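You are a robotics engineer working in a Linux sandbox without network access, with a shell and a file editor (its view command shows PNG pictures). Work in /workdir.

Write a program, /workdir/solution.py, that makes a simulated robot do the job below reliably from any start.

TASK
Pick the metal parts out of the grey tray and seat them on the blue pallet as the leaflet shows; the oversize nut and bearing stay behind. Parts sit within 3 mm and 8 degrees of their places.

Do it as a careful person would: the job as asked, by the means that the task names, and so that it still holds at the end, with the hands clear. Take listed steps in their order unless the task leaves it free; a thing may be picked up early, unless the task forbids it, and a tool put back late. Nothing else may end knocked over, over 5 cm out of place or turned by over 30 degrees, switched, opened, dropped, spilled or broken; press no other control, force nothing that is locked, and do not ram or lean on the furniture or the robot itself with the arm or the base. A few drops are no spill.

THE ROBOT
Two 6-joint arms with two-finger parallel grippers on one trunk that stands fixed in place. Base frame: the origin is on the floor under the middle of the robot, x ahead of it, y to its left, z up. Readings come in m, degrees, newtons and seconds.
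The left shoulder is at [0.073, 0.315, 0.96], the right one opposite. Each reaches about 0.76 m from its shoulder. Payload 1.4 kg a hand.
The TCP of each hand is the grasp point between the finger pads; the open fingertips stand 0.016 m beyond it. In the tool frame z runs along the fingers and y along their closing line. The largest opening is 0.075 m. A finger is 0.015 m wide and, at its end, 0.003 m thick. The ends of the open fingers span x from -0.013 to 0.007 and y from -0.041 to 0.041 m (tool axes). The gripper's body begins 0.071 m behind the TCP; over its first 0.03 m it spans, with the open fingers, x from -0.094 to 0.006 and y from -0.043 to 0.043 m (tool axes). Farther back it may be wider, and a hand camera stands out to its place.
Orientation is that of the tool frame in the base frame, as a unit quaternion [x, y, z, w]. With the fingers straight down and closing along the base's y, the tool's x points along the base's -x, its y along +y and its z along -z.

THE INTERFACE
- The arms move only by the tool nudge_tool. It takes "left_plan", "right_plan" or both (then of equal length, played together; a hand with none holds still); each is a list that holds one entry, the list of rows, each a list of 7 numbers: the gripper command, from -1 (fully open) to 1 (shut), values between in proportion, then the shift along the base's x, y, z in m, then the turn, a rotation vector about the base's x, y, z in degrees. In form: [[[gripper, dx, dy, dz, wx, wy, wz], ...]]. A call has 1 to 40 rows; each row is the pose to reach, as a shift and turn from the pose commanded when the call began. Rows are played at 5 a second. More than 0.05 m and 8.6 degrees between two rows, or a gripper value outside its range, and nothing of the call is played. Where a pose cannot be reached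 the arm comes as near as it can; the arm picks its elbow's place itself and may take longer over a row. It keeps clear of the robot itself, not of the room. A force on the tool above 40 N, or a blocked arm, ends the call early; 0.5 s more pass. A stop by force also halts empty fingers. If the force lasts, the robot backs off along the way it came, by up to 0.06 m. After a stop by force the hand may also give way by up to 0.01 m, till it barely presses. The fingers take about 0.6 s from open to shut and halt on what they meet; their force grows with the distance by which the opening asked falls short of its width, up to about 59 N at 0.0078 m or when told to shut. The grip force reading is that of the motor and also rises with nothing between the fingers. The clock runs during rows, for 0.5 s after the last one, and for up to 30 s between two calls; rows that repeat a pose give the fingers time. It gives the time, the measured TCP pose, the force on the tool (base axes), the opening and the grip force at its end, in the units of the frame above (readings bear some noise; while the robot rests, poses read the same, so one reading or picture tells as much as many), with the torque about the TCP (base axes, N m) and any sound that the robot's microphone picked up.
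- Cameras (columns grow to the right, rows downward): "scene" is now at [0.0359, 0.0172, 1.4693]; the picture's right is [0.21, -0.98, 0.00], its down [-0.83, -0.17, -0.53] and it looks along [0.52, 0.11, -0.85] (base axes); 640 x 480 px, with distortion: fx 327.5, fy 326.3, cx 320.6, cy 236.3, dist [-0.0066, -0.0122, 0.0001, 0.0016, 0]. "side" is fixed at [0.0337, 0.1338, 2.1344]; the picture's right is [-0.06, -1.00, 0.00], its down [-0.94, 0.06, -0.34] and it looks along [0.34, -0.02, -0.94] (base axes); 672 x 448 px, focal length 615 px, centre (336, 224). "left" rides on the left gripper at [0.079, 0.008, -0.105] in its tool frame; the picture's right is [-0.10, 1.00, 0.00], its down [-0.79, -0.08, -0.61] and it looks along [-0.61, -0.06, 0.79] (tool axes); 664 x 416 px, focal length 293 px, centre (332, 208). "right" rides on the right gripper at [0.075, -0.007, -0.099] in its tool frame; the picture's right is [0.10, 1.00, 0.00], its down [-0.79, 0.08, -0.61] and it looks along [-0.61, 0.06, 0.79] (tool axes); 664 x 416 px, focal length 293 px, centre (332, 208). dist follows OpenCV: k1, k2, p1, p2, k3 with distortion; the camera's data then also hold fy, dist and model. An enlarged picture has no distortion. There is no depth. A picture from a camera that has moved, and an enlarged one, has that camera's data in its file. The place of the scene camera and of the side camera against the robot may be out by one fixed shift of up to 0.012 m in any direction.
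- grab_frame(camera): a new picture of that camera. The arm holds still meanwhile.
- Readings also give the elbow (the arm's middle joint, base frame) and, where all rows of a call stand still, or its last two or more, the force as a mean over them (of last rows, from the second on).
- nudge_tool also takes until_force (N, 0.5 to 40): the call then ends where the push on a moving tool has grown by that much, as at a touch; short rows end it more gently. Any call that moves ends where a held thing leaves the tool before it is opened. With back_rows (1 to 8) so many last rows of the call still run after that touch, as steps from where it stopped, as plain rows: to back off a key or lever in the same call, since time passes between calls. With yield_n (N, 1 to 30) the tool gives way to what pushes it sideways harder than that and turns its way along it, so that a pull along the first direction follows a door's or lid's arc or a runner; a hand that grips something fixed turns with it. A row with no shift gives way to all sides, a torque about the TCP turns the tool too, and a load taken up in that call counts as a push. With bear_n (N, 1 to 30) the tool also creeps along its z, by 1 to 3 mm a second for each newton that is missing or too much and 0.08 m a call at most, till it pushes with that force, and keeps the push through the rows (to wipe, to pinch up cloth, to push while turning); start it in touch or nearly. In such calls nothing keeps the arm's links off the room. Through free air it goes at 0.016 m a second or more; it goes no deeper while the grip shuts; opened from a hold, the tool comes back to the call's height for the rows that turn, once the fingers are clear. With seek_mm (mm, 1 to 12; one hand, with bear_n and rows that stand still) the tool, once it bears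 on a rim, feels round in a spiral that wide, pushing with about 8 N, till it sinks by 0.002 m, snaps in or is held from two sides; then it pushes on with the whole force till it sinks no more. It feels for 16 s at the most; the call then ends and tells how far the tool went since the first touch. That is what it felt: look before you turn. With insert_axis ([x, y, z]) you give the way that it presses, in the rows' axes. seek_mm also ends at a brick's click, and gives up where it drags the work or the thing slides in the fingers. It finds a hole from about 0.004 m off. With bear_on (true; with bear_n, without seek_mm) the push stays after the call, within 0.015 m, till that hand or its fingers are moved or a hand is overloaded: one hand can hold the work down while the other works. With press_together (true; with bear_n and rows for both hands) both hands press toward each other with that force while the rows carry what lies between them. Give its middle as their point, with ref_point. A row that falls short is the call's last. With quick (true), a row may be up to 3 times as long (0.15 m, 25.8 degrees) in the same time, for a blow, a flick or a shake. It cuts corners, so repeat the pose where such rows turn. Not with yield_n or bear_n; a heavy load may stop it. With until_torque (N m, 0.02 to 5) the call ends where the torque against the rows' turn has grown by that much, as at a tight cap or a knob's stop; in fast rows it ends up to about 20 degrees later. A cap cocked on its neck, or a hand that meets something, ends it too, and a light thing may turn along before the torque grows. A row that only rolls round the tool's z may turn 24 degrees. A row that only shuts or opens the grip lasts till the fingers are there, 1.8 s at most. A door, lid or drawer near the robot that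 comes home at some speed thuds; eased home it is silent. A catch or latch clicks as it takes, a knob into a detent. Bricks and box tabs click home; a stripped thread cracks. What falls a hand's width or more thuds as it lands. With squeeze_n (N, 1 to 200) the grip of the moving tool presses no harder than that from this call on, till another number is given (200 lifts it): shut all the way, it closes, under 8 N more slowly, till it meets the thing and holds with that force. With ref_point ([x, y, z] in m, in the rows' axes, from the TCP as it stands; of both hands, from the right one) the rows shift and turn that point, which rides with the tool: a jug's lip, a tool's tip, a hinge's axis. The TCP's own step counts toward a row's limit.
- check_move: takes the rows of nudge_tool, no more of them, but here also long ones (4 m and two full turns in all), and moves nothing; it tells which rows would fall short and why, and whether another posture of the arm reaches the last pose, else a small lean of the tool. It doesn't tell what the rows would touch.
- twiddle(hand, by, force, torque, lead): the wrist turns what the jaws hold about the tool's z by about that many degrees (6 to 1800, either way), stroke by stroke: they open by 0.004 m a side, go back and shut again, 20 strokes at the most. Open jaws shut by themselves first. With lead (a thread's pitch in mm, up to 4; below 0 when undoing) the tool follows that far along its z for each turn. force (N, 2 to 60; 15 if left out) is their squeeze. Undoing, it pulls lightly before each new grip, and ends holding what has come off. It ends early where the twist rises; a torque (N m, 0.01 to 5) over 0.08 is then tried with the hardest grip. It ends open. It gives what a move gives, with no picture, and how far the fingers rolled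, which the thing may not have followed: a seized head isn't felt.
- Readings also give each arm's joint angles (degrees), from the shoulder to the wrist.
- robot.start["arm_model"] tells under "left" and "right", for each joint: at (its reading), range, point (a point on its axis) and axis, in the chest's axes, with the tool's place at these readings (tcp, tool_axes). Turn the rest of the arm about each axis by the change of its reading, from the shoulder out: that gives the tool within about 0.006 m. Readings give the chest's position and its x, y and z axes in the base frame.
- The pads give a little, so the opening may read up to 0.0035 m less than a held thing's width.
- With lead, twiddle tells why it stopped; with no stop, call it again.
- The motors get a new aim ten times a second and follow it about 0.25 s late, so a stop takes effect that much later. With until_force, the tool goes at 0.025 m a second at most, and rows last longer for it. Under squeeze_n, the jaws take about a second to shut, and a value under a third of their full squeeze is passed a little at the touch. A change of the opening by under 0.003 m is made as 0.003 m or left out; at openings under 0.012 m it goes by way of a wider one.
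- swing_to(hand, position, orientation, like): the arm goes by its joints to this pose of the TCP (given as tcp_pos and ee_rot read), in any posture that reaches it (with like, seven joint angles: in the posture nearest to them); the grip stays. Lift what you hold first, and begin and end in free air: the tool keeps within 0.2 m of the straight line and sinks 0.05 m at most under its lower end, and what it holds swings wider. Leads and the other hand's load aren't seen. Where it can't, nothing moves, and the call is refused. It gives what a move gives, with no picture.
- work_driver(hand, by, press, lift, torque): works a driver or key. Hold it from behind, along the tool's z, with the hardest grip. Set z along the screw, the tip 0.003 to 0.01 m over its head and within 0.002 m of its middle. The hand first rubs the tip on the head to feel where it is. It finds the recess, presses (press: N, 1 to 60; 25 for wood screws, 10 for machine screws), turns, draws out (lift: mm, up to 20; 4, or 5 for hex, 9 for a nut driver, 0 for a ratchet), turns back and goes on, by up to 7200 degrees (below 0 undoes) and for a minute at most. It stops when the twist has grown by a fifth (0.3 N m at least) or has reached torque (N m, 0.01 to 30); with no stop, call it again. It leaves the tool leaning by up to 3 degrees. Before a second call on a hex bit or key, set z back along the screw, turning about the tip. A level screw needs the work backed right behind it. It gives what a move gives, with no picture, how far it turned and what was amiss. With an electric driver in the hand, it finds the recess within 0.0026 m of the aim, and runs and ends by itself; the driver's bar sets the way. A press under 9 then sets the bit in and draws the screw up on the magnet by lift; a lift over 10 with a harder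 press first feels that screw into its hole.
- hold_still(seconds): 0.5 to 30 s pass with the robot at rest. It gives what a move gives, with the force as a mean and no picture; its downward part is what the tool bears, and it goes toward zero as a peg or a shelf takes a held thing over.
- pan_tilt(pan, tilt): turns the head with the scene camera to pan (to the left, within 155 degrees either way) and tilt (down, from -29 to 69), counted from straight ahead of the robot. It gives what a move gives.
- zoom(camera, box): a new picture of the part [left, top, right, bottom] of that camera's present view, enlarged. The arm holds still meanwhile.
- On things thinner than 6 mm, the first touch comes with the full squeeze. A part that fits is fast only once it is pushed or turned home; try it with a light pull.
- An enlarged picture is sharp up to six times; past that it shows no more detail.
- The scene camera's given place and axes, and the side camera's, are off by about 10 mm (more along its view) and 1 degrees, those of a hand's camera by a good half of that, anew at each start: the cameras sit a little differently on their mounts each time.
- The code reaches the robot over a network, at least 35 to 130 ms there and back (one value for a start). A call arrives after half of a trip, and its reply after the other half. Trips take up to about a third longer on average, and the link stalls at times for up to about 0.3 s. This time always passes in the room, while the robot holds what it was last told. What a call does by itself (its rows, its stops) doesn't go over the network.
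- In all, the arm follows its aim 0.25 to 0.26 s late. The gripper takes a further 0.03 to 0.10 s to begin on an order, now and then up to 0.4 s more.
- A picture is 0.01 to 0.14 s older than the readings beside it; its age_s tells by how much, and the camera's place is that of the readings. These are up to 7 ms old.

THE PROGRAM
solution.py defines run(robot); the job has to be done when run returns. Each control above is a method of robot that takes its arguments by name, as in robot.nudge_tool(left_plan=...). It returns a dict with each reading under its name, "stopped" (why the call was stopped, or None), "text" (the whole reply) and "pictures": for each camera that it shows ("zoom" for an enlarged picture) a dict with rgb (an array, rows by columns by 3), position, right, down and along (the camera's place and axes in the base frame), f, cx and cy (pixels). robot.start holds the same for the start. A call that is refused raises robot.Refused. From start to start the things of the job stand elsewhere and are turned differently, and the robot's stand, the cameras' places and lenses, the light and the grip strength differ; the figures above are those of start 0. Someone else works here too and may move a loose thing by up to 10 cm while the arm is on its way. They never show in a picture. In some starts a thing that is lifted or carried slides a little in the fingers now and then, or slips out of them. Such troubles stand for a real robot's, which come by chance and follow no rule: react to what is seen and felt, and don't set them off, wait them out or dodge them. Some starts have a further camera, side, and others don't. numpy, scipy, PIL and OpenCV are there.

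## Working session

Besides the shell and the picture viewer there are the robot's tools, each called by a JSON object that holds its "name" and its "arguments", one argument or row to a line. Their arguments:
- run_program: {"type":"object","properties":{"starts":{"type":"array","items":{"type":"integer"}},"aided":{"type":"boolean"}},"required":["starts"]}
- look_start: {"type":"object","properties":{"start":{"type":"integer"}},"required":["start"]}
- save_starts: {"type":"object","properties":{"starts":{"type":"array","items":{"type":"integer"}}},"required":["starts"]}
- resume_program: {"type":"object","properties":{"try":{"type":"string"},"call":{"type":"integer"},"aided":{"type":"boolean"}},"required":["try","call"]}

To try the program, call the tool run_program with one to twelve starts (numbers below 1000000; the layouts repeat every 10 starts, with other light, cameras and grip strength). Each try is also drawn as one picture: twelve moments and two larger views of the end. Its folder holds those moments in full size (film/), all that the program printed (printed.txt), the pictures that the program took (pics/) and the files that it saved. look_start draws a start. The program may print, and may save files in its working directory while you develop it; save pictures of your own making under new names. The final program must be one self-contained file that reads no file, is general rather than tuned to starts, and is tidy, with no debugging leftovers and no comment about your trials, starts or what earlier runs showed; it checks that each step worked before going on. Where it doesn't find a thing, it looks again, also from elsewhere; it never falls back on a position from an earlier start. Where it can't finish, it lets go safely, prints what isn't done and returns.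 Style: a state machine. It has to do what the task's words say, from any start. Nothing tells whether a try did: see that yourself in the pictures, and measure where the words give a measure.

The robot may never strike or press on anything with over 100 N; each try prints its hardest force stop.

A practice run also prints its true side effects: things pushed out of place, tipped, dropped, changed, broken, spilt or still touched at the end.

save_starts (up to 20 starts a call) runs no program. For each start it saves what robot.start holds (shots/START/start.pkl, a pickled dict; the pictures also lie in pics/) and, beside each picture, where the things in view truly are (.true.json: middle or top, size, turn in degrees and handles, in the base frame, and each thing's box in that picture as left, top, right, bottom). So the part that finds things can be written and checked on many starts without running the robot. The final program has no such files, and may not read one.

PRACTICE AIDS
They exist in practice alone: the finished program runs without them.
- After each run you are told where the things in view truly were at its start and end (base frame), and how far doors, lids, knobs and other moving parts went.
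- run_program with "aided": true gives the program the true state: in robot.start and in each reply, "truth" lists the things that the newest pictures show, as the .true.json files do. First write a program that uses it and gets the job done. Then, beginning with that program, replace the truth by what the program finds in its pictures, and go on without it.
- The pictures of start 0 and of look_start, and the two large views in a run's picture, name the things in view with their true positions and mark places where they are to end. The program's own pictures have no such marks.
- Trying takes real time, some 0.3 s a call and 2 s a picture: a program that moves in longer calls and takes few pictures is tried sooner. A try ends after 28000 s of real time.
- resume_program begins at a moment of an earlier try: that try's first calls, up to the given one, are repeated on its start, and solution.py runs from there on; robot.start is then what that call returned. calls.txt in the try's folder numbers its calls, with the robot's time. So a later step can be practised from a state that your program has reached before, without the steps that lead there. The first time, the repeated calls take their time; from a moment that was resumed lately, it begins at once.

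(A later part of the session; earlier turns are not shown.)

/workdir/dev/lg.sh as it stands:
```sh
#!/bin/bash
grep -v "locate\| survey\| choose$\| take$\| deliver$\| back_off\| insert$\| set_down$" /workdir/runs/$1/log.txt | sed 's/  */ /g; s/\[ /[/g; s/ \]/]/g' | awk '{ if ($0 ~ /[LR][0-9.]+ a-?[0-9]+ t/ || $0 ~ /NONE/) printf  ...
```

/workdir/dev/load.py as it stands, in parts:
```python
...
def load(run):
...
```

```bash
cd /workdir/dev; export OMP_NUM_THREADS=1; cat > t24.py <<'E'
import pickle,glob,sys,numpy as np
np.set_printoptions(precision=0,suppress=True,linewidth=200)
for f in sorted(glob.glob('/workdir/runs/%s/rec.pkl'%sys.argv[1])):
    try: R=pickle.load(open(f,'rb'))
    except Exception as e: print(f,e); continue
    for i,(n,k,a) in enumerate(R['log']):
        if n!='nudge_tool': continue
        extra=[l for l in a['text'].split('\n') if not any(l.startswith(k) for k in('left_','right_','time','chest','head')) and 'joints allow' not in l]
        h='left' if 'left_plan' in k else 'right'
        if extra: print(f.split('/')[-2],i+1,len(k[h+'_plan'][0]),np.delete(a[h+'_joint angles'],2),a['stopped'],' '.join(extra).replace('hand out of reach, approached as far as the arm can','OOR').replace(' (1 is at the shoulder)','')[:260])
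E
python t24.py '01[5-9]_*'
```

```text
019_start22 103 4 [-39.  20. 136.  11.  90.   1.] None left OOR: row 2 (row 2: the arm would meet the robot's body; short by 0.003 m and 0.0 degrees)
019_start22 236 18 [ 3. 68. 18. 86. 91. 10.] None left OOR: row 1 (row 1: joint 4 at its end; short by 0.012 m and 1.0 degrees)
019_start22 237 12 [ 3. 67. 20. 85. 91. 10.] None left OOR: row 1 (row 1: joint 4 at its end; short by 0.004 m and 2.0 degrees)
019_start23 181 6 [ 43.  72.  25.  56.  62. -46.] stopped in row 6 (right hand): the force on the tool passed its limit at 40 N (the readings are from after the stop); the commanded pose is now the measured one stops so far: 1, the hardest at 40 N stopped in row 6 (right hand): the force on the tool passed its limit at 40 N (the readings are from after the stop); the commanded pose is now the measured one
019_start23 182 2 [ 43.  72.  27.  55.  62. -46.] None stops so far: 1, the hardest at 40 N
019_start23 183 37 [-52.   2.  92.  80.  90.  -0.] None stops so far: 1, the hardest at 40 N
019_start23 184 12 [-52.   2.  93.  80.  91.   0.] None stops so far: 1, the hardest at 40 N
019_start23 185 3 [-52.   2.  92.  80.  90.   0.] None stops so far: 1, the hardest at 40 N
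019_start23 190 40 [  32.   51.   48.   79.   90. -102.] None stops so far: 1, the hardest at 40 N
019_start23 191 6 [  42.   57.   42.   79.   90. -114.] None stops so far: 1, the hardest at 40 N
019_start23 193 9 [  43.   57.   55.   66.   90. -116.] None stops so far: 1, the hardest at 40 N
019_start23 194 2 [  43.   57.   55.   66.   90. -116.] None stops so far: 1, the hardest at 40 N
019_start23 195 2 [  43.   57.   55.   66.   90. -116.] None stops so far: 1, the hardest at 40 N
019_start23 196 4 [  43.   57.   50.   72.   90. -116.] None stops so far: 1, the hardest at 40 N
019_start23 197 40 [-42.   8.  87.  80.  90. -12.] None stops so far: 1, the hardest at 40 N
019_start23 198 6 [-52.   2.  92.  80.  90.   0.] None stops so far: 1, the hardest at 40 N
019_start23 203 40 [  37.   55.   43.   80.   90. -106.] None stops so far: 1, the hardest at 40 N
019_start23 204 4 [  42.   57.   41.   80.   90. -112.] None stops so far: 1, the hardest at 40 N
019_start23 206 9 [  43.   59.   51.   68.   90. -108.] None stops so far: 1, the hardest at 40 N
019_start23 207 4 [  42.   60.   50.   68.   90. -107.] None stops so far: 1, the hardest at 40 N
019_start23 208 2 [  42.   60.   50.   68.   90. -107.] None stops so far: 1, the hardest at 40 N
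019_start23 209 2 [  42.   60.   50.   68.   90. -107.] None stops so far: 1, the hardest at 40 N
019_start23 210 4 [  42.   59.   47.   73.   90. -107.] None stops so far: 1, the hardest at 40 N
019_start23 211 40 [-43.   7.  87.  80.  90. -10.] None stops so far: 1, the hardest at 40 N
019_start23 212 6 [-52.   2.  92.  80.  90.   0.] None stops so far: 1, the hardest at 40 N
019_start23 217 40 [ 38.  59.  36.  83.  89. -96.] None stops so far: 1, the hardest at 40 N
019_start23 218 4 [  42.   63.   31.   82.   90. -100.] None stops so far: 1, the hardest at 40 N
019_start23 219 12 [  42.   63.   32.   82.   90. -100.] None stops so far: 1, the hardest at 40 N
019_start23 220 3 [  42.   62.   30.   82.   90. -100.] None stops so far: 1, the hardest at 40 N
019_start23 222 40 [-50.   5.  89.  80.  89.  -6.] None stops so far: 1, the hardest at 40 N
019_start23 223 4 [-54.   2.  92.  80.  88.  -2.] None stops so far: 1, the hardest at 40 N
019_start23 229 34 [ 43.  50.  57.  74. 101. -77.] None stops so far: 1, the hardest at 40 N
019_start23 231 9 [ 45.  50.  71.  58. 102. -87.] None stops so far: 1, the hardest at 40 N
019_start23 232 4 [ 44.  50.  71.  58. 102. -87.] None stops so far: 1, the hardest at 40 N
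019_start23 233 4 [ 44.  51.  70.  59. 102. -87.] None stops so far: 1, the hardest at 40 N
019_start23 234 2 [ 45.  51.  70.  58. 103. -87.] None stops so far: 1, the hardest at 40 N
019_start23 235 4 [ 45.  50.  67.  65. 103. -87.] None stops so far: 1, the hardest at 40 N
019_start23 236 19 [ -0.  24. 109.  51. 100. -60.] None stops so far: 1, the hardest at 40 N
019_start23 239 5 [ -0.  28. 113.  42. 100. -60.] None stops so far: 1, the hardest at 40 N
019_start23 242 22 [-54.   2.  92.  80.  88.  -2.] None stops so far: 1, the hardest at 40 N
019_start23 247 11 [-17.  34.  95.  58.  88.  14.] None stops so far: 1, the hardest at 40 N
019_start23 250 4 [-16.  38.  97.  52.  88.  13.] None stops so far: 1, the hardest at 40 N
019_start23 253 4 [-16.  38.  97.  52.  88.  13.] None stops so far: 1, the hardest at 40 N
019_start23 254 5 [-16.  38.  96.  52.  88.  14.] None stops so far: 1, the hardest at 40 N
019_start23 255 4 [-16.  39.  96.  53.  88.  14.] None stops so far: 1, the hardest at 40 N
019_start23 256 5 [-16.  39.  95.  53.  88.  14.] None stops so far: 1, the hardest at 40 N
019_start23 257 6 [-16.  42.  96.  49.  88.  14.] None stops so far: 1, the hardest at 40 N
019_start23 258 1 [-17.  41.  97.  49.  87.  13.] None stops so far: 1, the hardest at 40 N
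019_start23 259 2 [-17.  41.  98.  48.  87.  13.] None stops so far: 1, the hardest at 40 N
019_start23 260 4 [-18.  37.  99.  51.  86.  12.] None stops so far: 1, the hardest at 40 N
019_start23 261 12 [-54.   2.  92.  80.  88.  -2.] None stops so far: 1, the hardest at 40 N
019_start23 266 21 [14. 58. 38. 74. 94. 18.] None stops so far: 1, the hardest at 40 N
019_start23 268 9 [14. 61. 45. 64. 94. 16.] None stops so far: 1, the hardest at 40 N
019_start23 269 4 [14. 61. 46. 62. 94. 16.] None stops so far: 1, the hardest at 40 N
019_start23 270 2 [14. 61. 46. 62. 94. 16.] None stops so far: 1, the hardest at 40 N
019_start23 271 4 [14. 61. 41. 68. 94. 16.] None stops so far: 1, the hardest at 40 N
019_start23 272 12 [37. 60. 41. 69. 89. -8.] None stops so far: 1, the hardest at 40 N
019_start23 273 5 [38. 59. 49. 61. 89. -8.] None stops so far: 1, the hardest at 40 N
019_start23 274 2 [38. 59. 50. 61. 89. -8.] None stops so far: 1, the hardest at 40 N
019_start23 275 2 [37. 59. 50. 61. 89. -8.] None stops so far: 1, the hardest at 40 N
019_start23 276 4 [37. 59. 44. 67. 89. -8.] None stops so far: 1, the hardest at 40 N
019_start23 277 29 [-52.   2.  92.  80.  90.  -0.] None stops so far: 1, the hardest at 40 N
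019_start23 282 35 [ 43.  58.  40.  81.  90. -76.] None stops so far: 1, the hardest at 40 N
019_start23 284 34 [-54.   2.  92.  80.  89.  -2.] None stops so far: 1, the hardest at 40 N
019_start23 289 34 [ 42.  57.  41.  81.  90. -78.] None stops so far: 1, the hardest at 40 N
019_start23 291 9 [ 44.  59.  47.  70.  91. -74.] None stops so far: 1, the hardest at 40 N
019_start23 292 2 [ 44.  61.  48.  70.  90. -74.] None stops so far: 1, the hardest at 40 N
019_start23 293 4 [ 44.  60.  43.  77.  90. -74.] None stops so far: 1, the hardest at 40 N
019_start23 294 34 [-55.   2.  92.  80.  88.  -3.] None stops so far: 1, the hardest at 40 N
019_start23 299 29 [ 38.  50.  53.  70.  79. -56.] None stops so far: 1, the hardest at 40 N
019_start23 301 29 [-54.   2.  91.  80.  88.  -3.] None stops so far: 1, the hardest at 40 N
019_start23 306 27 [37. 46. 61. 59. 95. 29.] None stops so far: 1, the hardest at 40 N
019_start23 308 27 [-54.   2.  92.  80.  88.  -2.] None stops so far: 1, the hardest at 40 N
019_start23 313 29 [ 38.  50.  53.  69.  79. -56.] None stops so far: 1, the hardest at 40 N
019_start23 315 29 [-54.   2.  92.  80.  88.  -2.] None stops so far: 1, the hardest at 40 N
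019_start23 320 31 [ 42.  58.  39.  82.  89. -65.] None stops so far: 1, the hardest at 40 N
019_start23 322 9 [ 44.  57.  50.  71.  91. -70.] None stops so far: 1, the hardest at 40 N
019_start23 323 2 [ 44.  57.  50.  71.  91. -70.] None stops so far: 1, the hardest at 40 N
019_start23 324 4 [ 44.  57.  45.  78.  91. -70.] None stops so far: 1, the hardest at 40 N
019_start23 325 33 [-54.   2.  92.  81.  88.  -2.] None stops so far: 1, the hardest at 40 N
019_start23 330 30 [ 42.  60.  36.  83.  89. -60.] None stops so far: 1, the hardest at 40 N
019_start23 332 9 [ 43.  62.  46.  72.  89. -64.] None stops so far: 1, the hardest at 40 N
019_start23 333 2 [ 43.  62.  46.  72.  89. -64.] None stops so far: 1, the hardest at 40 N
019_start23 334 4 [ 43.  60.  43.  78.  89. -64.] None stops so far: 1, the hardest at 40 N
019_start23 335 32 [-55.   2.  92.  80.  88.  -3.] None stops so far: 1, the hardest at 40 N
019_start23 340 29 [46. 46. 61. 57. 90.  5.] None stops so far: 1, the hardest at 40 N
019_start23 342 9 [46. 52. 64. 49. 89.  3.] None stops so far: 1, the hardest at 40 N
019_start23 343 2 [46. 52. 64. 49. 89.  3.] None stops so far: 1, the hardest at 40 N
019_start23 344 4 [46. 48. 65. 51. 88.  2.] None stops so far: 1, the hardest at 40 N
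019_start23 345 30 [-54.   2.  92.  80.  88.  -2.] None stops so far: 1, the hardest at 40 N
019_start23 350 29 [45. 47. 60. 58. 87. -4.] None stops so far: 1, the hardest at 40 N
019_start23 352 9 [46. 52. 64. 49. 88. -0.] None stops so far: 1, the hardest at 40 N
019_start23 353 2 [46. 52. 64. 49. 88. -0.] None stops so far: 1, the hardest at 40 N
019_start23 354 4 [46. 49. 64. 52. 87. -1.] None stops so far: 1, the hardest at 40 N
019_start23 355 30 [-54.   2.  91.  80.  88.  -2.] None stops so far: 1, the hardest at 40 N
019_start23 360 31 [ 50.  62.  34.  83.  89. -53.] None stops so far: 1, the hardest at 40 N
019_start23 362 9 [ 51.  63.  42.  72.  90. -49.] None stops so far: 1, the hardest at 40 N
019_start23 363 2 [ 51.  63.  42.  72.  90. -49.] None stops so far: 1, the hardest at 40 N
019_start23 364 4 [ 51.  62.  39.  78.  90. -49.] None stops so far: 1, the hardest at 40 N
019_start23 365 30 [-54.   2.  92.  81.  89.  -3.] None stops so far: 1, the hardest at 40 N
019_start23 370 30 [ 50.  59.  39.  81.  89. -50.] None stops so far: 1, the hardest at 40 N
019_start23 372 9 [ 51.  62.  46.  70.  90. -50.] None stops so far: 1, the hardest at 40 N
019_start23 373 2 [ 51.  62.  46.  70.  90. -50.] None stops so far: 1, the hardest at 40 N
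019_start23 374 4 [ 51.  60.  42.  76.  90. -50.] None stops so far: 1, the hardest at 40 N
019_start23 375 31 [-54.   2.  92.  80.  89.  -2.] None stops so far: 1, the hardest at 40 N
019_start23 379 27 [ 50.  59.  38.  81.  89. -35.] None stops so far: 1, the hardest at 40 N
019_start23 381 9 [ 51.  62.  46.  70.  89. -37.] None stops so far: 1, the hardest at 40 N
019_start23 382 2 [ 51.  62.  46.  70.  89. -37.] None stops so far: 1, the hardest at 40 N
019_start23 383 4 [ 50.  60.  44.  75.  88. -38.] None stops so far: 1, the hardest at 40 N
019_start23 384 29 [-54.   2.  92.  81.  89.  -2.] None stops so far: 1, the hardest at 40 N
019_start23 388 29 [48. 58. 42. 78. 89. -4.] None stops so far: 1, the hardest at 40 N
019_start23 390 29 [-54.   2.  92.  80.  89.  -2.] None stops so far: 1, the hardest at 40 N
019_start23 394 29 [ 47.  42.  68.  64. 103.  82.] None stops so far: 1, the hardest at 40 N
019_start23 396 9 [ 46.  46.  74.  52. 102.  76.] None stops so far: 1, the hardest at 40 N
019_start23 397 2 [ 46.  46.  74.  52. 102.  76.] None stops so far: 1, the hardest at 40 N
019_start23 398 4 [ 47.  41.  78.  53. 102.  76.] None stops so far: 1, the hardest at 40 N
019_start23 399 29 [-55.   2.  92.  80.  88.  -2.] None stops so far: 1, the hardest at 40 N
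019_start23 403 26 [23. 55. 44. 64. 94. 26.] None stops so far: 1, the hardest at 40 N
019_start23 405 6 [24. 64. 42. 59. 95. 28.] None stops so far: 1, the hardest at 40 N
019_start23 406 2 [24. 64. 42. 59. 95. 28.] None stops so far: 1, the hardest at 40 N
019_start23 407 4 [23. 58. 47. 59. 94. 27.] None stops so far: 1, the hardest at 40 N
019_start23 408 29 [-54.   2.  92.  80.  88.  -2.] None stops so far: 1, the hardest at 40 N
019_start23 412 40 [  26.   61.   34.   82.   91. -106.] None stops so far: 1, the hardest at 40 N
019_start23 413 3 [  28.   63.   32.   81.   91. -108.] None stops so far: 1, the hardest at 40 N
019_start23 415 40 [-54.   3.  91.  80.  88.  -4.] None stops so far: 1, the hardest at 40 N
019_start23 416 2 [-54.   2.  92.  80.  88.  -3.] None stops so far: 1, the hardest at 40 N
019_start23 420 35 [ 33.  61.  37.  78. 102. -94.] None stops so far: 1, the hardest at 40 N
019_start23 422 36 [-54.   2.  92.  80.  88.  -2.] None stops so far: 1, the hardest at 40 N
019_start23 426 40 [  28.   58.   40.   80.   91. -102.] None stops so far: 1, the hardest at 40 N
019_start23 427 2 [  29.   59.   39.   80.   91. -103.] None stops so far: 1, the hardest at 40 N
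019_start23 429 40 [-54.   3.  91.  80.  88.  -4.] None stops so far: 1, the hardest at 40 N
019_start23 430 2 [-54.   2.  92.  80.  88.  -2.] None stops so far: 1, the hardest at 40 N
019_start23 434 40 [  28.   63.   31.   81.   91. -106.] None stops so far: 1, the hardest at 40 N
019_start23 435 2 [  28.   63.   31.   81.   91. -108.] None stops so far: 1, the hardest at 40 N
019_start23 437 9 [  30.   62.   47.   69.   91. -110.] None stops so far: 1, the hardest at 40 N
019_start23 438 4 [  30.   63.   45.   71.   91. -110.] None stops so far: 1, the hardest at 40 N
019_start23 439 4 [  30.   63.   45.   71.   91. -110.] None stops so far: 1, the hardest at 40 N
019_start23 440 4 [  30.   63.   44.   71.   91. -110.] None stops so far: 1, the hardest at 40 N
019_start23 441 4 [  30.   64.   43.   72.   91. -110.] None stops so far: 1, the hardest at 40 N
019_start23 442 2 [  30.   64.   43.   71.   91. -110.] None stops so far: 1, the hardest at 40 N
019_start23 443 2 [  30.   64.   43.   73.   92. -110.] None stops so far: 1, the hardest at 40 N
019_start23 444 4 [  30.   63.   38.   80.   92. -110.] None stops so far: 1, the hardest at 40 N
019_start23 445 40 [-48.   6.  88.  81.  88. -12.] None stops so far: 1, the hardest at 40 N
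019_start23 446 6 [-54.   2.  91.  80.  88.  -3.] None stops so far: 1, the hardest at 40 N
019_start23 451 28 [37. 39. 78. 59. 80. 95.] None stops so far: 1, the hardest at 40 N
019_start23 453 9 [38. 45. 81. 50. 80. 93.] None stops so far: 1, the hardest at 40 N
019_start23 454 2 [38. 45. 81. 50. 80. 93.] None stops so far: 1, the hardest at 40 N
019_start23 455 4 [38. 39. 84. 51. 80. 93.] None stops so far: 1, the hardest at 40 N
019_start23 456 28 [-55.   2.  92.  80.  88.  -2.] None stops so far: 1, the hardest at 40 N
019_start23 461 28 [42. 42. 70. 64. 91. 74.] None stops so far: 1, the hardest at 40 N
019_start23 463 27 [-54.   2.  91.  80.  88.  -3.] None stops so far: 1, the hardest at 40 N
019_start23 468 27 [38. 37. 80. 58. 80. 95.] None stops so far: 1, the hardest at 40 N
019_start23 470 9 [38. 42. 86. 47. 80. 96.] None stops so far: 1, the hardest at 40 N
019_start23 471 2 [38. 42. 86. 47. 80. 96.] None stops so far: 1, the hardest at 40 N
019_start23 472 4 [38. 37. 89. 48. 80. 96.] None stops so far: 1, the hardest at 40 N
019_start23 473 31 [-55.   2.  92.  80.  88.  -2.] None stops so far: 1, the hardest at 40 N
019_start23 479 28 [38. 40. 76. 62. 80. 84.] None stops so far: 1, the hardest at 40 N
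019_start23 481 9 [38. 46. 79. 54. 80. 81.] None stops so far: 1, the hardest at 40 N
< truncated lines 159-202 >
...tart23 639 32 [34. 59. 42. 46. 84. -4.] None stops so far: 1, the hardest at 40 N
019_start23 641 31 [-54.   2.  91.  80.  88.  -2.] None stops so far: 1, the hardest at 40 N
019_start23 647 32 [34. 59. 42. 46. 84. -4.] None stops so far: 1, the hardest at 40 N
019_start23 649 32 [-54.   2.  91.  80.  88.  -2.] None stops so far: 1, the hardest at 40 N
019_start23 655 32 [34. 59. 41. 45. 84. -4.] None stops so far: 1, the hardest at 40 N
019_start23 657 34 [-54.   2.  92.  80.  88.  -2.] None stops so far: 1, the hardest at 40 N
019_start23 663 32 [34. 59. 42. 45. 84. -4.] None stops so far: 1, the hardest at 40 N
019_start23 665 33 [-55.   2.  91.  80.  88.  -3.] None stops so far: 1, the hardest at 40 N
019_start23 671 32 [34. 58. 43. 45. 84. -4.] None stops so far: 1, the hardest at 40 N
019_start23 673 31 [-55.   2.  92.  80.  88.  -2.] None stops so far: 1, the hardest at 40 N
019_start23 679 32 [34. 59. 41. 46. 84. -5.] None stops so far: 1, the hardest at 40 N
019_start23 681 34 [-54.   2.  92.  80.  88.  -2.] None stops so far: 1, the hardest at 40 N
019_start23 687 32 [34. 59. 42. 45. 84. -4.] None stops so far: 1, the hardest at 40 N
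019_start23 689 32 [-54.   2.  92.  80.  88.  -2.] None stops so far: 1, the hardest at 40 N
019_start23 695 32 [34. 59. 42. 46. 84. -4.] None stops so far: 1, the hardest at 40 N
019_start23 697 32 [-55.   2.  92.  80.  88.  -2.] None stops so far: 1, the hardest at 40 N
019_start23 703 36 [ 54.  53.  53.  42.  80. -13.] None stops so far: 1, the hardest at 40 N
019_start23 705 36 [-55.   2.  92.  80.  88.  -3.] None stops so far: 1, the hardest at 40 N
019_start23 710 32 [34. 59. 43. 45. 85. -4.] None stops so far: 1, the hardest at 40 N
019_start23 712 33 [-54.   2.  92.  80.  88.  -2.] None stops so far: 1, the hardest at 40 N
019_start23 718 32 [34. 59. 42. 45. 84. -5.] None stops so far: 1, the hardest at 40 N
019_start23 720 33 [-55.   2.  92.  80.  88.  -3.] None stops so far: 1, the hardest at 40 N
019_start23 726 32 [34. 59. 42. 45. 84. -4.] None stops so far: 1, the hardest at 40 N
019_start23 728 33 [-54.   2.  91.  80.  88.  -2.] None stops so far: 1, the hardest at 40 N
019_start23 734 36 [ 54.  53.  53.  42.  80. -13.] None stops so far: 1, the hardest at 40 N
019_start23 736 36 [-54.   2.  92.  80.  88.  -2.] None stops so far: 1, the hardest at 40 N
019_start23 742 23 [33. 38. 76. 64. 94. 22.] None stops so far: 1, the hardest at 40 N
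019_start23 744 9 [34. 42. 82. 53. 94. 22.] None stops so far: 1, the hardest at 40 N
019_start23 745 5 [34. 43. 80. 53. 94. 22.] None stops so far: 1, the hardest at 40 N
019_start23 746 4 [33. 43. 80. 53. 94. 22.] None stops so far: 1, the hardest at 40 N
019_start23 747 2 [33. 43. 80. 53. 94. 22.] None stops so far: 1, the hardest at 40 N
019_start23 748 4 [33. 39. 82. 56. 93. 22.] None stops so far: 1, the hardest at 40 N
019_start23 749 25 [-16.  38.  86.  52.  92.  74.] None stops so far: 1, the hardest at 40 N
019_start23 752 5 [-16.  42.  90.  43.  93.  74.] None stops so far: 1, the hardest at 40 N
019_start23 755 5 [-15.  43.  89.  44.  94.  74.] None stops so far: 1, the hardest at 40 N
019_start23 756 5 [-15.  44.  88.  44.  94.  75.] None stops so far: 1, the hardest at 40 N
019_start23 757 5 [-14.  44.  88.  44.  93.  75.] None stops so far: 1, the hardest at 40 N
019_start23 758 5 [-14.  44.  87.  45.  93.  75.] None stops so far: 1, the hardest at 40 N
019_start23 759 5 [-14.  44.  87.  45.  94.  75.] None stops so far: 1, the hardest at 40 N
019_start23 760 5 [-14.  45.  88.  43.  94.  75.] None stops so far: 1, the hardest at 40 N
019_start23 761 1 [-14.  44.  90.  41.  94.  75.] None stops so far: 1, the hardest at 40 N
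019_start23 762 2 [-15.  43.  91.  40.  93.  75.] None stops so far: 1, the hardest at 40 N
019_start23 763 4 [-15.  38.  93.  41.  93.  75.] None stops so far: 1, the hardest at 40 N
019_start23 764 14 [-54.   2.  92.  80.  88.  -2.] None stops so far: 1, the hardest at 40 N
019_start23 770 25 [23. 61. 34. 73. 92. -6.] None stops so far: 1, the hardest at 40 N
019_start23 772 9 [23. 65. 40. 63. 92. -6.] None stops so far: 1, the hardest at 40 N
019_start23 773 2 [23. 65. 40. 63. 92. -6.] None stops so far: 1, the hardest at 40 N
019_start23 774 4 [23. 65. 34. 69. 92. -6.] None stops so far: 1, the hardest at 40 N
019_start23 775 11 [48. 58. 45. 70. 98. 47.] None stops so far: 1, the hardest at 40 N
019_start23 776 5 [48. 59. 51. 64. 98. 47.] None stops so far: 1, the hardest at 40 N
019_start23 777 3 [48. 58. 51. 63. 99. 47.] None stops so far: 1, the hardest at 40 N
019_start23 778 2 [48. 58. 51. 63. 99. 47.] None stops so far: 1, the hardest at 40 N
019_start23 779 4 [48. 58. 47. 68. 99. 47.] None stops so far: 1, the hardest at 40 N
019_start23 780 32 [-52.   2.  92.  80.  90.  -0.] None stops so far: 1, the hardest at 40 N
019_start23 785 22 [32. 33. 83. 59. 90. 35.] None stops so far: 1, the hardest at 40 N
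019_start23 787 8 [32. 37. 90. 48. 90. 36.] None stops so far: 1, the hardest at 40 N
019_start23 788 5 [32. 38. 89. 48. 90. 36.] None stops so far: 1, the hardest at 40 N
019_start23 789 4 [32. 39. 89. 48. 91. 36.] None stops so far: 1, the hardest at 40 N
019_start23 790 5 [32. 39. 87. 49. 91. 36.] None stops so far: 1, the hardest at 40 N
019_start23 791 2 [32. 39. 87. 49. 90. 36.] None stops so far: 1, the hardest at 40 N
019_start23 792 4 [32. 35. 89. 51. 90. 36.] None stops so far: 1, the hardest at 40 N
019_start23 793 22 [-7. 35. 92. 49. 92. 83.] None stops so far: 1, the hardest at 40 N
019_start23 796 5 [-7. 39. 96. 40. 93. 84.] None stops so far: 1, the hardest at 40 N
019_start23 799 5 [-6. 39. 97. 39. 93. 84.] None stops so far: 1, the hardest at 40 N
019_start23 800 4 [-6. 38. 96. 43. 93. 84.] None stops so far: 1, the hardest at 40 N
019_start23 801 3 [-6. 35. 94. 48. 93. 84.] None stops so far: 1, the hardest at 40 N
019_start23 804 5 [-6. 38. 97. 39. 93. 84.] None stops so far: 1, the hardest at 40 N
019_start23 807 4 [-6. 39. 97. 39. 93. 84.] None stops so far: 1, the hardest at 40 N
019_start23 808 5 [-6. 39. 96. 39. 93. 84.] None stops so far: 1, the hardest at 40 N
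019_start23 809 5 [-6. 40. 96. 40. 93. 84.] None stops so far: 1, the hardest at 40 N
019_start23 810 5 [-6. 40. 94. 40. 93. 84.] None stops so far: 1, the hardest at 40 N
019_start23 811 5 [-6. 40. 94. 40. 93. 85.] None stops so far: 1, the hardest at 40 N
019_start23 812 4 [-6. 41. 95. 38. 93. 85.] None stops so far: 1, the hardest at 40 N
019_start23 813 1 [-6. 39. 98. 36. 93. 84.] None stops so far: 1, the hardest at 40 N
019_start23 814 2 [-6. 39. 98. 35. 93. 84.] None stops so far: 1, the hardest at 40 N
019_start23 815 4 [ -6.  34. 100.  36.  93.  84.] None stops so far: 1, the hardest at 40 N
019_start23 816 15 [-55.   2.  92.  80.  88.  -3.] None stops so far: 1, the hardest at 40 N
019_start24 654 6 [50. 86.  2. 75. 94. 23.] None left OOR: row 4 (row 4: joint 3 at its end; short by 0.011 m and 0.0 degrees)
019_start24 655 10 [49. 77. 10. 69. 94. 23.] stopped in row 2 (left hand): the arm was blocked; the commanded pose is now the measured one left OOR: row 1 (row 1: the arm can't take that pose from this posture; short by 0.023 m and 2.0 degrees) stops so far: 1 stopped in row 2 (left hand): the arm was blocked; the commanded pose is now the measured one
019_start24 656 2 [49. 76. 14. 67. 94. 23.] None heard: thud stops so far: 1
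019_start24 657 38 [-46.  61.   2.  88.  90.   2.] stopped in row 38 (left hand): the arm was blocked; the commanded pose is now the measured one stops so far: 2 stopped in row 38 (left hand): the arm was blocked; the commanded pose is now the measured one
019_start24 664 21 [19. 53. 65. 66. 89. 30.] None stops so far: 2
019_start24 666 8 [20. 58. 68. 57. 90. 30.] None stops so far: 2
019_start24 667 2 [20. 58. 68. 57. 90. 30.] None stops so far: 2
019_start24 668 4 [20. 57. 67. 61. 90. 30.] None stops so far: 2
019_start24 669 5 [10. 45. 76. 63. 91. 18.] None stops so far: 2
019_start24 672 5 [10. 49. 80. 55. 90. 17.] None stops so far: 2
019_start24 675 16 [-46.  61.   4.  88.  90.   2.] None left OOR: row 1 (row 1: joint 3, 4 at its end; short by 0.006 m and 0.0 degrees) stops so far: 2
019_start24 676 12 [-46.  61.   2.  88.  90.   2.] None stops so far: 2
019_start24 677 8 [-52.   2.  93.  80.  90.  -0.] None stops so far: 2
019_start24 678 17 [-52.   3.  92.  80.  91.   0.] None stops so far: 2
019_start24 684 17 [10. 44. 77. 62. 90. 17.] None stops so far: 2
019_start24 687 5 [10. 49. 80. 55. 90. 17.] None stops so far: 2
019_start24 690 4 [11. 49. 80. 55. 90. 18.] None stops so far: 2
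019_start24 691 4 [10. 50. 80. 54. 90. 18.] None stops so far: 2
019_start24 692 1 [10. 50. 80. 54. 90. 18.] None stops so far: 2
019_start24 693 2 [10. 50. 80. 54. 90. 18.] None stops so far: 2
019_start24 694 4 [10. 48. 78. 58. 90. 18.] None stops so far: 2
019_start24 695 16 [-52.   3.  92.  80.  91.  -0.] None stops so far: 2
019_start25 106 17 [ 72.  61.  50.  72.  92. -67.] None left OOR: row 15 (row 15: the arm would meet the robot's body; short by 0.005 m and 0.0 degrees)
019_start25 107 12 [ 72.  61.  50.  72.  92. -67.] None left OOR: row 1 (row 1: the arm would meet the robot's body; short by 0.01 m and 2.0 degrees)
019_start25 108 3 [ 72.  61.  50.  72.  92. -67.] None left OOR: row 1 (row 1: the arm would meet the robot's body; short by 0.012 m and 1.0 degrees)
019_start25 109 7 [ 72.  61.  50.  72.  92. -67.] None left OOR: row 3 (row 3: the arm would meet the robot's body; short by 0.005 m and 0.0 degrees)
019_start25 110 14 [ 72.  61.  50.  72.  92. -67.] None left OOR: row 12 (row 12: the arm would meet the robot's body; short by 0.005 m and 0.0 degrees)
019_start25 112 5 [ 72.  60.  35.  88.  92. -67.] None left OOR: row 5 (row 5: joint 4 at its end; short by 0.006 m and 0.0 degrees)
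019_start25 113 40 [ 72.  58.  36.  88.  92. -67.] None left OOR: row 1 (row 1: joint 4 at its end; short by 0.02 m and 1.0 degrees)
019_start25 149 26 [50. 51. 52. 44. 88. -1.] stopped in row 6 (right hand): the held thing left the tool; the commanded pose is now the measured one stopped in row 6 (right hand): the held thing left the tool; the commanded pose is now the measured one
019_start28 420 40 [53. 58. 40. 46. 80. -9.] stopped in row 9 (left hand): the held thing left the tool; the commanded pose is now the measured one stopped in row 9 (left hand): the held thing left the tool; the commanded pose is now the measured one
019_start29 54 40 [  4. -31. 145.  43. 105. -10.] None right OOR: row 23 (row 23: the arm would meet the robot's body; short by 0.005 m and 7.0 degrees)
019_start29 55 6 [  4. -31. 145.  43. 105. -10.] None right OOR: row 1 (row 1: the arm would meet the robot's body; short by 0.003 m and 4.0 degrees)
019_start29 57 15 [  5. -30. 144.  44. 105.  -9.] None right OOR: row 1 (row 1: the arm would meet the robot's body; short by 0.006 m and 7.0 degrees)
019_start29 59 31 [  -4.  -54.  159.   52.  102. -105.] None right OOR: row 13 (row 13: the arm would meet the robot's body; short by 0.009 m and 10.0 degrees)
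019_start29 60 12 [  -4.  -54.  159.   53.  102. -106.] None right OOR: row 2 (row 2: the arm would meet the robot's body; short by 0.008 m and 2.0 degrees)
019_start29 111 25 [ 73.  62.  46.  70.  84. -89.] None left OOR: row 23 (row 23: the arm would meet the robot's body; short by 0.004 m and 0.0 degrees)
019_start29 112 12 [ 73.  62.  47.  70.  84. -89.] None left OOR: row 1 (row 1: the arm would meet the robot's body; short by 0.013 m and 2.0 degrees)
019_start29 113 3 [ 73.  62.  47.  70.  84. -89.] None left OOR: row 1 (row 1: the arm would meet the robot's body; short by 0.007 m and 0.0 degrees)
019_start29 114 7 [ 73.  63.  46.  72.  84. -89.] None left OOR: row 3 (row 3: the arm would meet the robot's body; short by 0.008 m and 0.0 degrees)
019_start29 115 12 [ 73.  64.  44.  72.  84. -89.] None left OOR: row 10 (row 10: the arm would meet the robot's body; short by 0.006 m and 0.0 degrees)
019_start29 117 5 [ 73.  67.  25.  87.  84. -89.] None left OOR: row 2 (row 2: joint 4 at its end; short by 0.012 m and 0.0 degrees)
019_start29 118 40 [ 73.  67.  25.  88.  84. -89.] None left OOR: row 1 (row 1: joint 4 at its end; short by 0.021 m and 0.0 degrees)
019_start29 126 17 [ 40. -20. 161.   6. 104.  19.] None right OOR: row 15 (row 15: the arm would meet the robot's body; short by 0.009 m and 2.0 degrees)
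019_start29 128 3 [ 40. -20. 162.   5. 104.  18.] None right OOR: row 1 (row 1: the arm would meet the robot's body; short by 0.009 m and 1.0 degrees)
019_start29 137 17 [ 39. -21. 162.   6. 103.  16.] None right OOR: row 15 (row 15: the arm would meet the robot's body; short by 0.005 m and 1.0 degrees)
019_start29 139 3 [ 40. -21. 162.   4. 103.  16.] None right OOR: row 1 (row 1: the arm would meet the robot's body; short by 0.008 m and 1.0 degrees)
019_start29 148 17 [ 37. -21. 163.   3.  99.  11.] None right OOR: row 16 (row 16: the arm would meet the robot's body; short by 0.012 m and 3.0 degrees)
019_start29 150 3 [ 38. -22. 164.   2.  99.  11.] None right OOR: row 1 (row 1: the arm would meet the robot's body; short by 0.006 m and 1.0 degrees)
019_start29 159 17 [ 37. -21. 163.   3.  99.  11.] None right OOR: row 16 (row 16: the arm would meet the robot's body; short by 0.012 m and 2.0 degrees)
019_start29 161 3 [ 38. -22. 164.   2.  99.  11.] None right OOR: row 1 (row 1: the arm would meet the robot's body; short by 0.005 m and 1.0 degrees)
019_start29 170 17 [ 36. -22. 164.   3.  98.   9.] None right OOR: row 16 (row 16: the arm would meet the robot's body; short by 0.012 m and 3.0 degrees)
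019_start29 172 3 [ 37. -21. 164.   2.  99.  10.] None right OOR: row 1 (row 1: the arm would meet the robot's body; short by 0.008 m and 1.0 degrees)
019_start29 181 17 [ 38. -21. 163.   3. 100.  12.] None right OOR: row 16 (row 16: the arm would meet the robot's body; short by 0.013 m and 3.0 degrees)
019_start29 183 3 [ 38. -22. 164.   2. 100.  11.] None right OOR: row 1 (row 1: the arm would meet the robot's body; short by 0.005 m and 1.0 degrees)
019_start29 192 17 [ 39. -20. 162.   4. 103.  16.] None right OOR: row 15 (row 15: the arm would meet the robot's body; short by 0.003 m and 1.0 degrees)
019_start29 194 3 [ 40. -21. 162.   4. 103.  16.] None right OOR: row 1 (row 1: the arm would meet the robot's body; short by 0.008 m and 1.0 degrees)
019_start29 383 21 [-23.  -8. 159.   7.  89.  -8.] None right OOR: row 21 (row 21: the arm would meet the robot's body; short by 0.004 m and 0.0 degrees)
019_start29 384 6 [-23.  -8. 159.   7.  89.  -8.] None right OOR: row 2 (row 2: the arm would meet the robot's body; short by 0.005 m and 1.0 degrees)
019_start29 385 10 [-23.  -8. 159.   8.  89.  -8.] None right OOR: row 8 (row 8: the arm would meet the robot's body; short by 0.005 m and 0.0 degrees)
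019_start29 388 11 [-50.   2.  84.  87.  89.  -2.] None right OOR: row 10 (row 10: joint 4 at its end; short by 0.008 m and 1.0 degrees)
```

```bash
cd /workdir; dev/lg.sh 019_start23 | cut -c1-700
```

```text
 | prepare | calibrate
61 screw R7.0 a102 t15 j6=-17 w18 @0.45,-0.09,0.84 | take screw 0.66 [1.7 5.8 0.] | miss [1.2 -0.5 5.9] | miss [1.1 -0.2 5.7] | miss [1. -0.1 5.5] | miss [0.8 -0.2 5.4] | miss [0.8 -0. 5.] | grip 16.8 off [-2.1 2. -4.6]
70 R6.7 a102 t15 j6=43 w18 @0.28,-0.44,0.78 | down [-2.6 2.4 -5.8]
81 screw R3.8 a54 t-31 j6=28 w18 @0.28,-0.43,0.78 | take screw 0.82 [-2.7 -1.5 0.] | miss [0.4 -2.9 0.5] | miss [-2.4 2.1 0.6] | miss [0.5 1. 1.2] | grip 16.5 off [1.1 0.7 -0.7]
88 R2.6 a54 t55 j6=-2 w18 seat | line_up | held screw 0.61 [0.4 0.1 0.5 0. -1. -0.2] | pallet 0.83 [-0.6 -0.2 0.6 0.6 -0.2 -0.4] | held screw 0.55 [-0.1 0.1 0.1 0.1 0.2 -0.5] | pallet 0.66 [1.5 -1. 0.1 0.1 -0. 0.1] | miss [-1.8 1.5 -1.9] | miss [-1.1 1.8 -3.] | miss [-1.8 0.4 -2.3] | miss [0.6 1.9 0.5] | miss [0.3 -0.9 0.5] | in [0.8 -1.9 -1.1]
108 screw L7.5 a90 t3 j6=-36 w18 @0.46,0.18,0.84 | take screw 0.69 [-0.7 0.4 0.] | miss [0.4 -1.7 1.9] | grip 16.7 off [-1.5 -0.8 -1.1]
113 L7.5 a90 t3 j6=-74 w18 @0.46,0.19,0.84 | down [0.7 -0.2 -0.9]
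123 screw R4.4 a-50 t36 j6=-30 w18 @0.46,0.19,0.84 | take screw 0.45 [-4.2 -0.4 0.] | miss [0.8 -0.4 9.8]
133 screw R4.5 a-50 t36 j6=-33 w18 @0.46,0.19,0.84 | take screw 0.45 [-2.8 1.6 0.] | miss [-0. 0.3 10.1]
143 screw R5.9 a-50 t36 j6=-34 w18 @0.46,0.19,0.84 | take screw 0.46 [-3.1 -0.1 0.] | miss [-0.1 -0. 10.6]
153 screw R6.8 a-50 t36 j6=-35 w18 @0.46,0.19,0.84 | take screw 0.40 [-3.4 -0.5 0.]
160 screw R7.5 a-50 t36 j6=-35 w18 @0.46,0.19,0.84 | take screw 0.44 [-6.9 -0. 0.]
169 screw R5.5 a-50 t36 j6=-35 w18 @0.46,0.19,0.84 | take screw 0.46 [-6.3 -0.3 0.]
178 screw R6.9 a-50 t36 j6=-35 w18 @0.46,0.19,0.84 | take screw 0.43 [-3.3 -0.3 0.] | [stopped] stopped in row 6 (right hand): the force on the tool passed its limit at 40 N (the readings are from after the stop); the commanded pose is now the measured one | RECENTRE [-1.5 -0.9 0.9 0.2 -0.2 -0.]
189 bush R0.5 a0 t0 j6=-115 w22 @0.47,0.01,0.84 | take bush 0.45 [-5.4 8.5 0.3] | miss [-1.3 0.7 1.5] | grip 28.0 off [-1.3 -0.4 -1.6]
202 bush R0.4 a0 t0 j6=-112 w22 @0.47,0.01,0.84 | take bush 0.40 [-3.5 7.1 -0.1] | miss [-0.2 0.5 2.1] | miss [1.5 -1.1 1.7] | grip 28.8 off [1.6 -0.2 -1.9]
216 bush R0.5 a0 t0 j6=-100 w22 @0.47,0.01,0.84 | RECENTRE [0.7 -12.5 -2.9 3.2 0. 0.3] | take bush 0.05 [9.9 5.4 0.2] | still bush 0.20 0.0
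228 bush R1.5 a-11 t-12 j6=-77 w22 @0.45,-0.04,0.84 | take bush 0.45 [-1.5 8.1 0.2] | miss [-5.8 -2.8 3.8] | miss [-2. -2.9 1.6] | miss [-1.6 -0.7 1.8] | grip 20.3 off [2. 0.7 -3.1]
235 R0.8 a-11 t-11 j6=-58 w22 seat | line_up | held bush 0.78 [5.4 0.3 -5.1 -0.2 1.2 -0.1] | pallet 0.57 [-0.7 -1.4 1.6 -0.5 0.5 0.1] | held bush 0.75 [0.4 -0.1 -0.5 -0.2 -0.3 -0.1] | pallet 0.50 [2.9 -0.7 0. 0. 0.1 0.2]
246 R1.1 a-11 t-11 j6=15 w22 seat | line_up | held bush 0.86 [0. -0. -0.1 0.3 0.2 0.1] | pallet 0.74 [0.2 -1.3 0.8 0.2 0.3 0.5] | held bush 0.86 [-0. 0. 0.1 0. -0.1 0.] | pallet 0.82 [1.1 -0.5 -0. 0.2 -0.2 0.1] | miss [-6.1 -4.1 1.3] | miss [-3.3 -2. 1.9] | miss [-3.7 -1.3 -1.4] | miss [-0.5 -0.8 -0.6] | in [0.4 -0.4 -0.5]
265 bush L3.7 a11 t11 j6=18 w22 @0.55,0.17,0.84 | take bush 0.89 [0.3 0. 0.2] | miss [2.4 -0.1 7.3] | miss [0.7 -0.4 0.4] | grip 20.9 off [0.3 -0.7 1.6]
271 L3.3 a11 t11 j6=-8 w22 @0.46,-0.01,0.84 | down [-1.6 2. -0.8]
281 bush R0.1 a0 t0 j6=-76 w22 @0.45,-0.00,0.84 | take bush 0.38 [-0.6 10.5 -0.2]
288 bush R0.1 a0 t0 j6=-78 w22 @0.45,-0.00,0.84 | take bush 0.44 [-1.7 10. -0.3] | miss [3.9 0.6 23.8]
298 bush R1.1 a11 t11 j6=-56 w22 @0.45,-0.01,0.84 | take bush 0.31 [-3.7 10.9 0.1]
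305 bush R1.9 a11 t11 j6=30 w22 @0.45,-0.01,0.84 | take bush 0.28 [5.9 4.1 0.3]
312 bush R1.5 a11 t11 j6=-55 w22 @0.45,-0.01,0.84 | take bush 0.39 [-0.5 12.7 -0.3]
319 bush R1.8 a0 t0 j6=-65 w22 @0.45,-0.01,0.84 | take bush 0.48 [-1.8 11.3 0.8] | miss [-5.1 -4.6 24.3]
329 bush R1.0 a0 t0 j6=-60 w22 @0.45,-0.01,0.84 | take bush 0.42 [0.1 11.6 -0.2] | miss [-6.8 -4.3 5.2]
339 collar R0.3 a11 t11 j6=6 w32 @0.40,0.04,0.84 | take collar 0.41 [4.3 11.4 0.] | miss [-5.3 -3.8 6.6]
349 collar R0.3 a11 t11 j6=-3 w32 @0.40,0.04,0.84 | take collar 0.41 [3.8 13.2 0.1] | miss [-6.7 -4.3 6.5]
359 collar R0.2 a0 t0 j6=-53 w32 @0.40,0.04,0.84 | take collar 0.47 [-2.8 12.5 0.1] | miss [-1.6 -2.6 16.4]
369 collar R1.3 a0 t0 j6=-50 w32 @0.40,0.04,0.84 | take collar 0.49 [-1.9 12.1 0.6] | miss [-3. -5.7 7.]
378 collar R1.8 a0 t0 j6=-35 w32 @0.39,0.04,0.84 | take collar 0.45 [-0.6 12.2 0.7] | miss [-6.5 -5.2 7.3]
387 collar R2.2 a0 t0 j6=-3 w32 @0.38,0.04,0.84 | take collar 0.38 [2.2 11.2 0.4]
393 collar R2.0 a11 t11 j6=82 w32 @0.38,0.04,0.84 | take collar 0.41 [7.5 2.2 0.5] | miss [-5.8 -4.9 5.5]
402 collar R2.1 a11 t12 j6=26 w32 @0.55,-0.09,0.84 | take collar 0.48 [8.3 6.4 -0.1] | miss [-8.4 -5.9 7.1]
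411 collar R0.6 a0 t0 j6=-108 w32 @0.55,-0.09,0.84 | take collar 0.33 [-3.4 9.7 -0.]
419 collar R0.6 a-11 t-12 j6=-94 w32 @0.55,-0.09,0.84 | take collar 0.37 [-0.7 8. 0.3]
425 collar R0.7 a0 t0 j6=-104 w32 @0.55,-0.09,0.84 | take collar 0.38 [-0.8 10.4 0.]
433 collar R2.2 a0 t0 j6=-108 w32 @0.55,-0.09,0.84 | take collar 0.42 [-4.1 10.3 -0.1] | miss [-4.8 -1.9 5.8] | miss [-2.6 -3.1 5.7] | miss [-3.9 -1. 5.5] | miss [-1.8 -2.2 5.4] | miss [-1.8 -1.6 4.9] | grip 13.6 off [0.5 -2.6 -4.5] | still collar 0.29 0.51
450 collar R2.5 a-11 t-12 j6=94 w32 @0.38,0.03,0.84 | take collar 0.50 [2. 4. 0.2] | miss [-6.5 -4.7 5.5]
460 collar R2.6 a0 t0 j6=73 w32 @0.37,0.03,0.84 | take collar 0.36 [5.2 4.4 0.5]
467 collar R3.0 a-11 t-12 j6=94 w32 @0.37,0.03,0.84 | take collar 0.48 [1.8 3.8 0.] | miss [-6.9 -5.1 5.2]
478 collar R3.4 a-11 t-12 j6=83 w32 @0.37,0.02,0.84 | take collar 0.48 [2.6 4.7 0.1] | miss [-6.3 -4.7 4.7]
489 pulley R1.1 a21 t21 j6=4 w22 @0.47,0.08,0.84 | take pulley 0.28 [-0.7 6.2 0.1]
497 pulley R1.1 a21 t21 j6=-3 w22 @0.47,0.08,0.84 | take pulley 0.29 [-1.4 6.3 0.2]
504 pulley R1.1 a21 t21 j6=3 w22 @0.47,0.08,0.84 | take pulley 0.29 [-1.1 6.1 0.2]
512 pulley R3.4 a21 t21 j6=12 w22 @0.47,0.08,0.84 | take pulley 0.30 [9.2 13.8 0.2]
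520 pulley R1.6 a21 t21 j6=6 w22 @0.47,0.08,0.84 | take pulley 0.26 [7.6 13.4 0.6]
528 pulley R2.5 a21 t21 j6=14 w22 @0.47,0.08,0.84 | take pulley 0.31 [8.8 13.4 0.7]
536 pulley R3.1 a21 t21 j6=5 w22 @0.47,0.08,0.84 | take pulley 0.25 [7.9 14.1 0.4]
544 pulley R2.5 a-11 t-11 j6=-115 w22 @0.47,0.08,0.84 | take pulley 0.33 [-4.6 6.7 0.]
554 bearing R0.9 a21 t22 j6=14 w47 @0.40,0.11,0.84 | take bearing 0.24 [7.5 13.6 0.2]
562 bearing R0.9 a21 t22 j6=17 w47 @0.40,0.11,0.84 | take bearing 0.28 [8. 13.5 0.2]
569 bearing R0.9 a21 t22 j6=14 w47 @0.40,0.11,0.84 | take bearing 0.27 [7.7 13.8 0.3]
576 bearing R2.4 a21 t22 j6=32 w47 @0.40,0.11,0.84 | take bearing 0.25 [10.1 11.9 0.1]
583 bearing R3.2 a21 t22 j6=-38 w47 @0.40,0.11,0.84 | take bearing 0.10 [-4.3 13.5 -0.]
591 bearing R2.8 a0 t0 j6=111 w47 @0.40,0.11,0.84 | take bearing 0.37 [3.1 2.2 0.1]
598 bearing R3.0 a21 t22 j6=14 w47 @0.40,0.11,0.84 | take bearing 0.31 [7.3 13.3 0.7]
606 bearing R2.7 a32 t32 j6=32 w47 @0.40,0.11,0.84 | take bearing 0.21 [13.4 12.5 0.2]
614 nut R2.2 a32 t30 j6=-4 w24 @0.56,0.04,0.83 | take nut 0.14 [0.9 1.5 -0.1]
622 nut R2.2 a32 t30 j6=-5 w24 @0.56,0.04,0.83 | take nut 0.11 [-3.5 -11.5 0.1]
630 nut R2.2 a32 t30 j6=-4 w24 @0.56,0.04,0.83 | take nut 0.12 [8.9 12.3 -0.1]
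638 nut R4.4 a32 t30 j6=-4 w24 @0.56,0.04,0.83 | take nut 0.10 [-3.5 -11.5 0.]
646 nut R4.7 a32 t30 j6=-4 w24 @0.56,0.04,0.83 | take nut 0.10 [-12.2 -11.8 -0.1]
654 nut R4.3 a32 t30 j6=-4 w24 @0.56,0.04,0.83 | take nut 0.14 [-1.2 1.6 0.2]
662 nut R4.5 a32 t30 j6=-4 w24 @0.56,0.04,0.83 | take nut 0.15 [10.7 12.5 -0.1]
670 nut R5.3 a32 t30 j6=-4 w24 @0.56,0.04,0.83 | take nut 0.09 [-3.6 -11.5 0.]
678 nut R2.2 a32 t30 j6=-4 w24 @0.56,0.04,0.83 | take nut 0.15 [5.5 2.9 0.]
686 nut R2.2 a32 t30 j6=-4 w24 @0.56,0.04,0.83 | take nut 0.09 [-3.7 -11.6 0.2]
694 nut R2.2 a32 t30 j6=-4 w24 @0.56,0.04,0.83 | take nut 0.09 [-12.9 -12.1 0.]
702 nut R5.0 a32 t30 j6=-12 w24 @0.39,0.17,0.83 | take nut 0.22 [5.6 5.2 0.1]
709 nut R4.7 a32 t30 j6=-4 w24 @0.56,0.04,0.83 | take nut 0.14 [4.7 1.9 0.4]
717 nut R3.1 a32 t30 j6=-4 w24 @0.56,0.04,0.83 | take nut 0.15 [4.1 2.3 -0.1]
725 nut R4.3 a32 t30 j6=-4 w24 @0.56,0.04,0.83 | take nut 0.10 [-2.5 -12.5 0.]
733 nut R4.3 a32 t30 j6=-13 w24 @0.39,0.17,0.83 | take nut 0.19 [6. 5.3 -0.]
741 key R0.1 a0 t4 j6=22 w20 @0.40,-0.08,0.84 | take key 0.85 [3.1 4.4 3.3] | miss [-7.4 -4. 3.2] | miss [-3.2 -1. 1.1] | miss [-1.8 -1.6 1.2] | grip 19.3 off [2.2 -1. -0.6]
748 R0.1 a0 t0 j6=75 w20 seat | line_up | held key 0.82 [-0.3 0.1 -0.6 -0.5 0.9 0.3] | pallet 0.81 [-1.5 -1.7 1.3 -0.2 0.3 -0.] | held key 0.72 [0.3 -0.1 -0.4 -0.4 0.3 0.] | pallet 0.83 [2.2 -0.5 0.3 0. 0.1 0.2] | miss [-7.4 -4.9 0.3] | miss [-4.9 -3. -0.8] | miss [-2.1 -1.2 1.3] | miss [-2.8 -0.5 0.] | miss [-0.4 -0.2 0.3] | in [-0.9 0.6 -0.1]
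769 key L4.0 a11 t13 j6=-6 w20 @0.54,0.10,0.84 | take key 0.90 [0. -0.7 0.7] | miss [-0.1 -0.5 -1.7] | grip 19.3 off [0.8 -0.7 2.7]
774 L3.3 a11 t11 j6=48 w20 @0.38,-0.08,0.84 | down [-0.7 1. 0.5]
784 key R0.1 a0 t0 j6=36 w20 @0.38,-0.08,0.84 | take key 0.90 [2.1 4.6 4.5] | miss [-7.1 -3.7 2.7] | miss [-3.9 -2.1 2.2] | miss [-4.4 -2.8 -1.5] | miss [0.3 0.4 1.3] | grip 19.2 off [-0.2 0.4 -1.]
792 R0.1 a0 t0 j6=84 w20 seat | line_up | held key 0.83 [0.5 0.1 -1.1 0.3 1.2 0.] | pallet 0.78 [-1.2 -1.5 1.3 -0.2 0.3 -0.2] | held key 0.69 [-0.1 0.1 0.1 0.1 -0. -0.] | pallet 0.77 [2.1 -0.4 -0.1 -0.1 -0.2 0.1] | miss [-8.2 -5.8 -1.5]
800 R0.1 a1 t1 j6=84 w20 seat | line_up | held key 0.73 [0.1 -0. -0.1 0.1 0.2 0.] | pallet 0.76 [1.3 -2. 2.5 -0.2 0.2 0.2] | held key 0.72 [-0. -0. 0.1 0.1 0. 0.] | pallet 0.76 [-0. 0. -1.2 -0. -0.1 -0.2] | miss [-7.1 -3.5 -0.4] | miss [-6.1 -2.6 -0.2] | miss [-6.5 -0.8 -1.3] | miss [0.6 -1.6 0.4] | miss [0.5 -0.7 1.] | in [-0.1 -0.1 0.2] | finish
```

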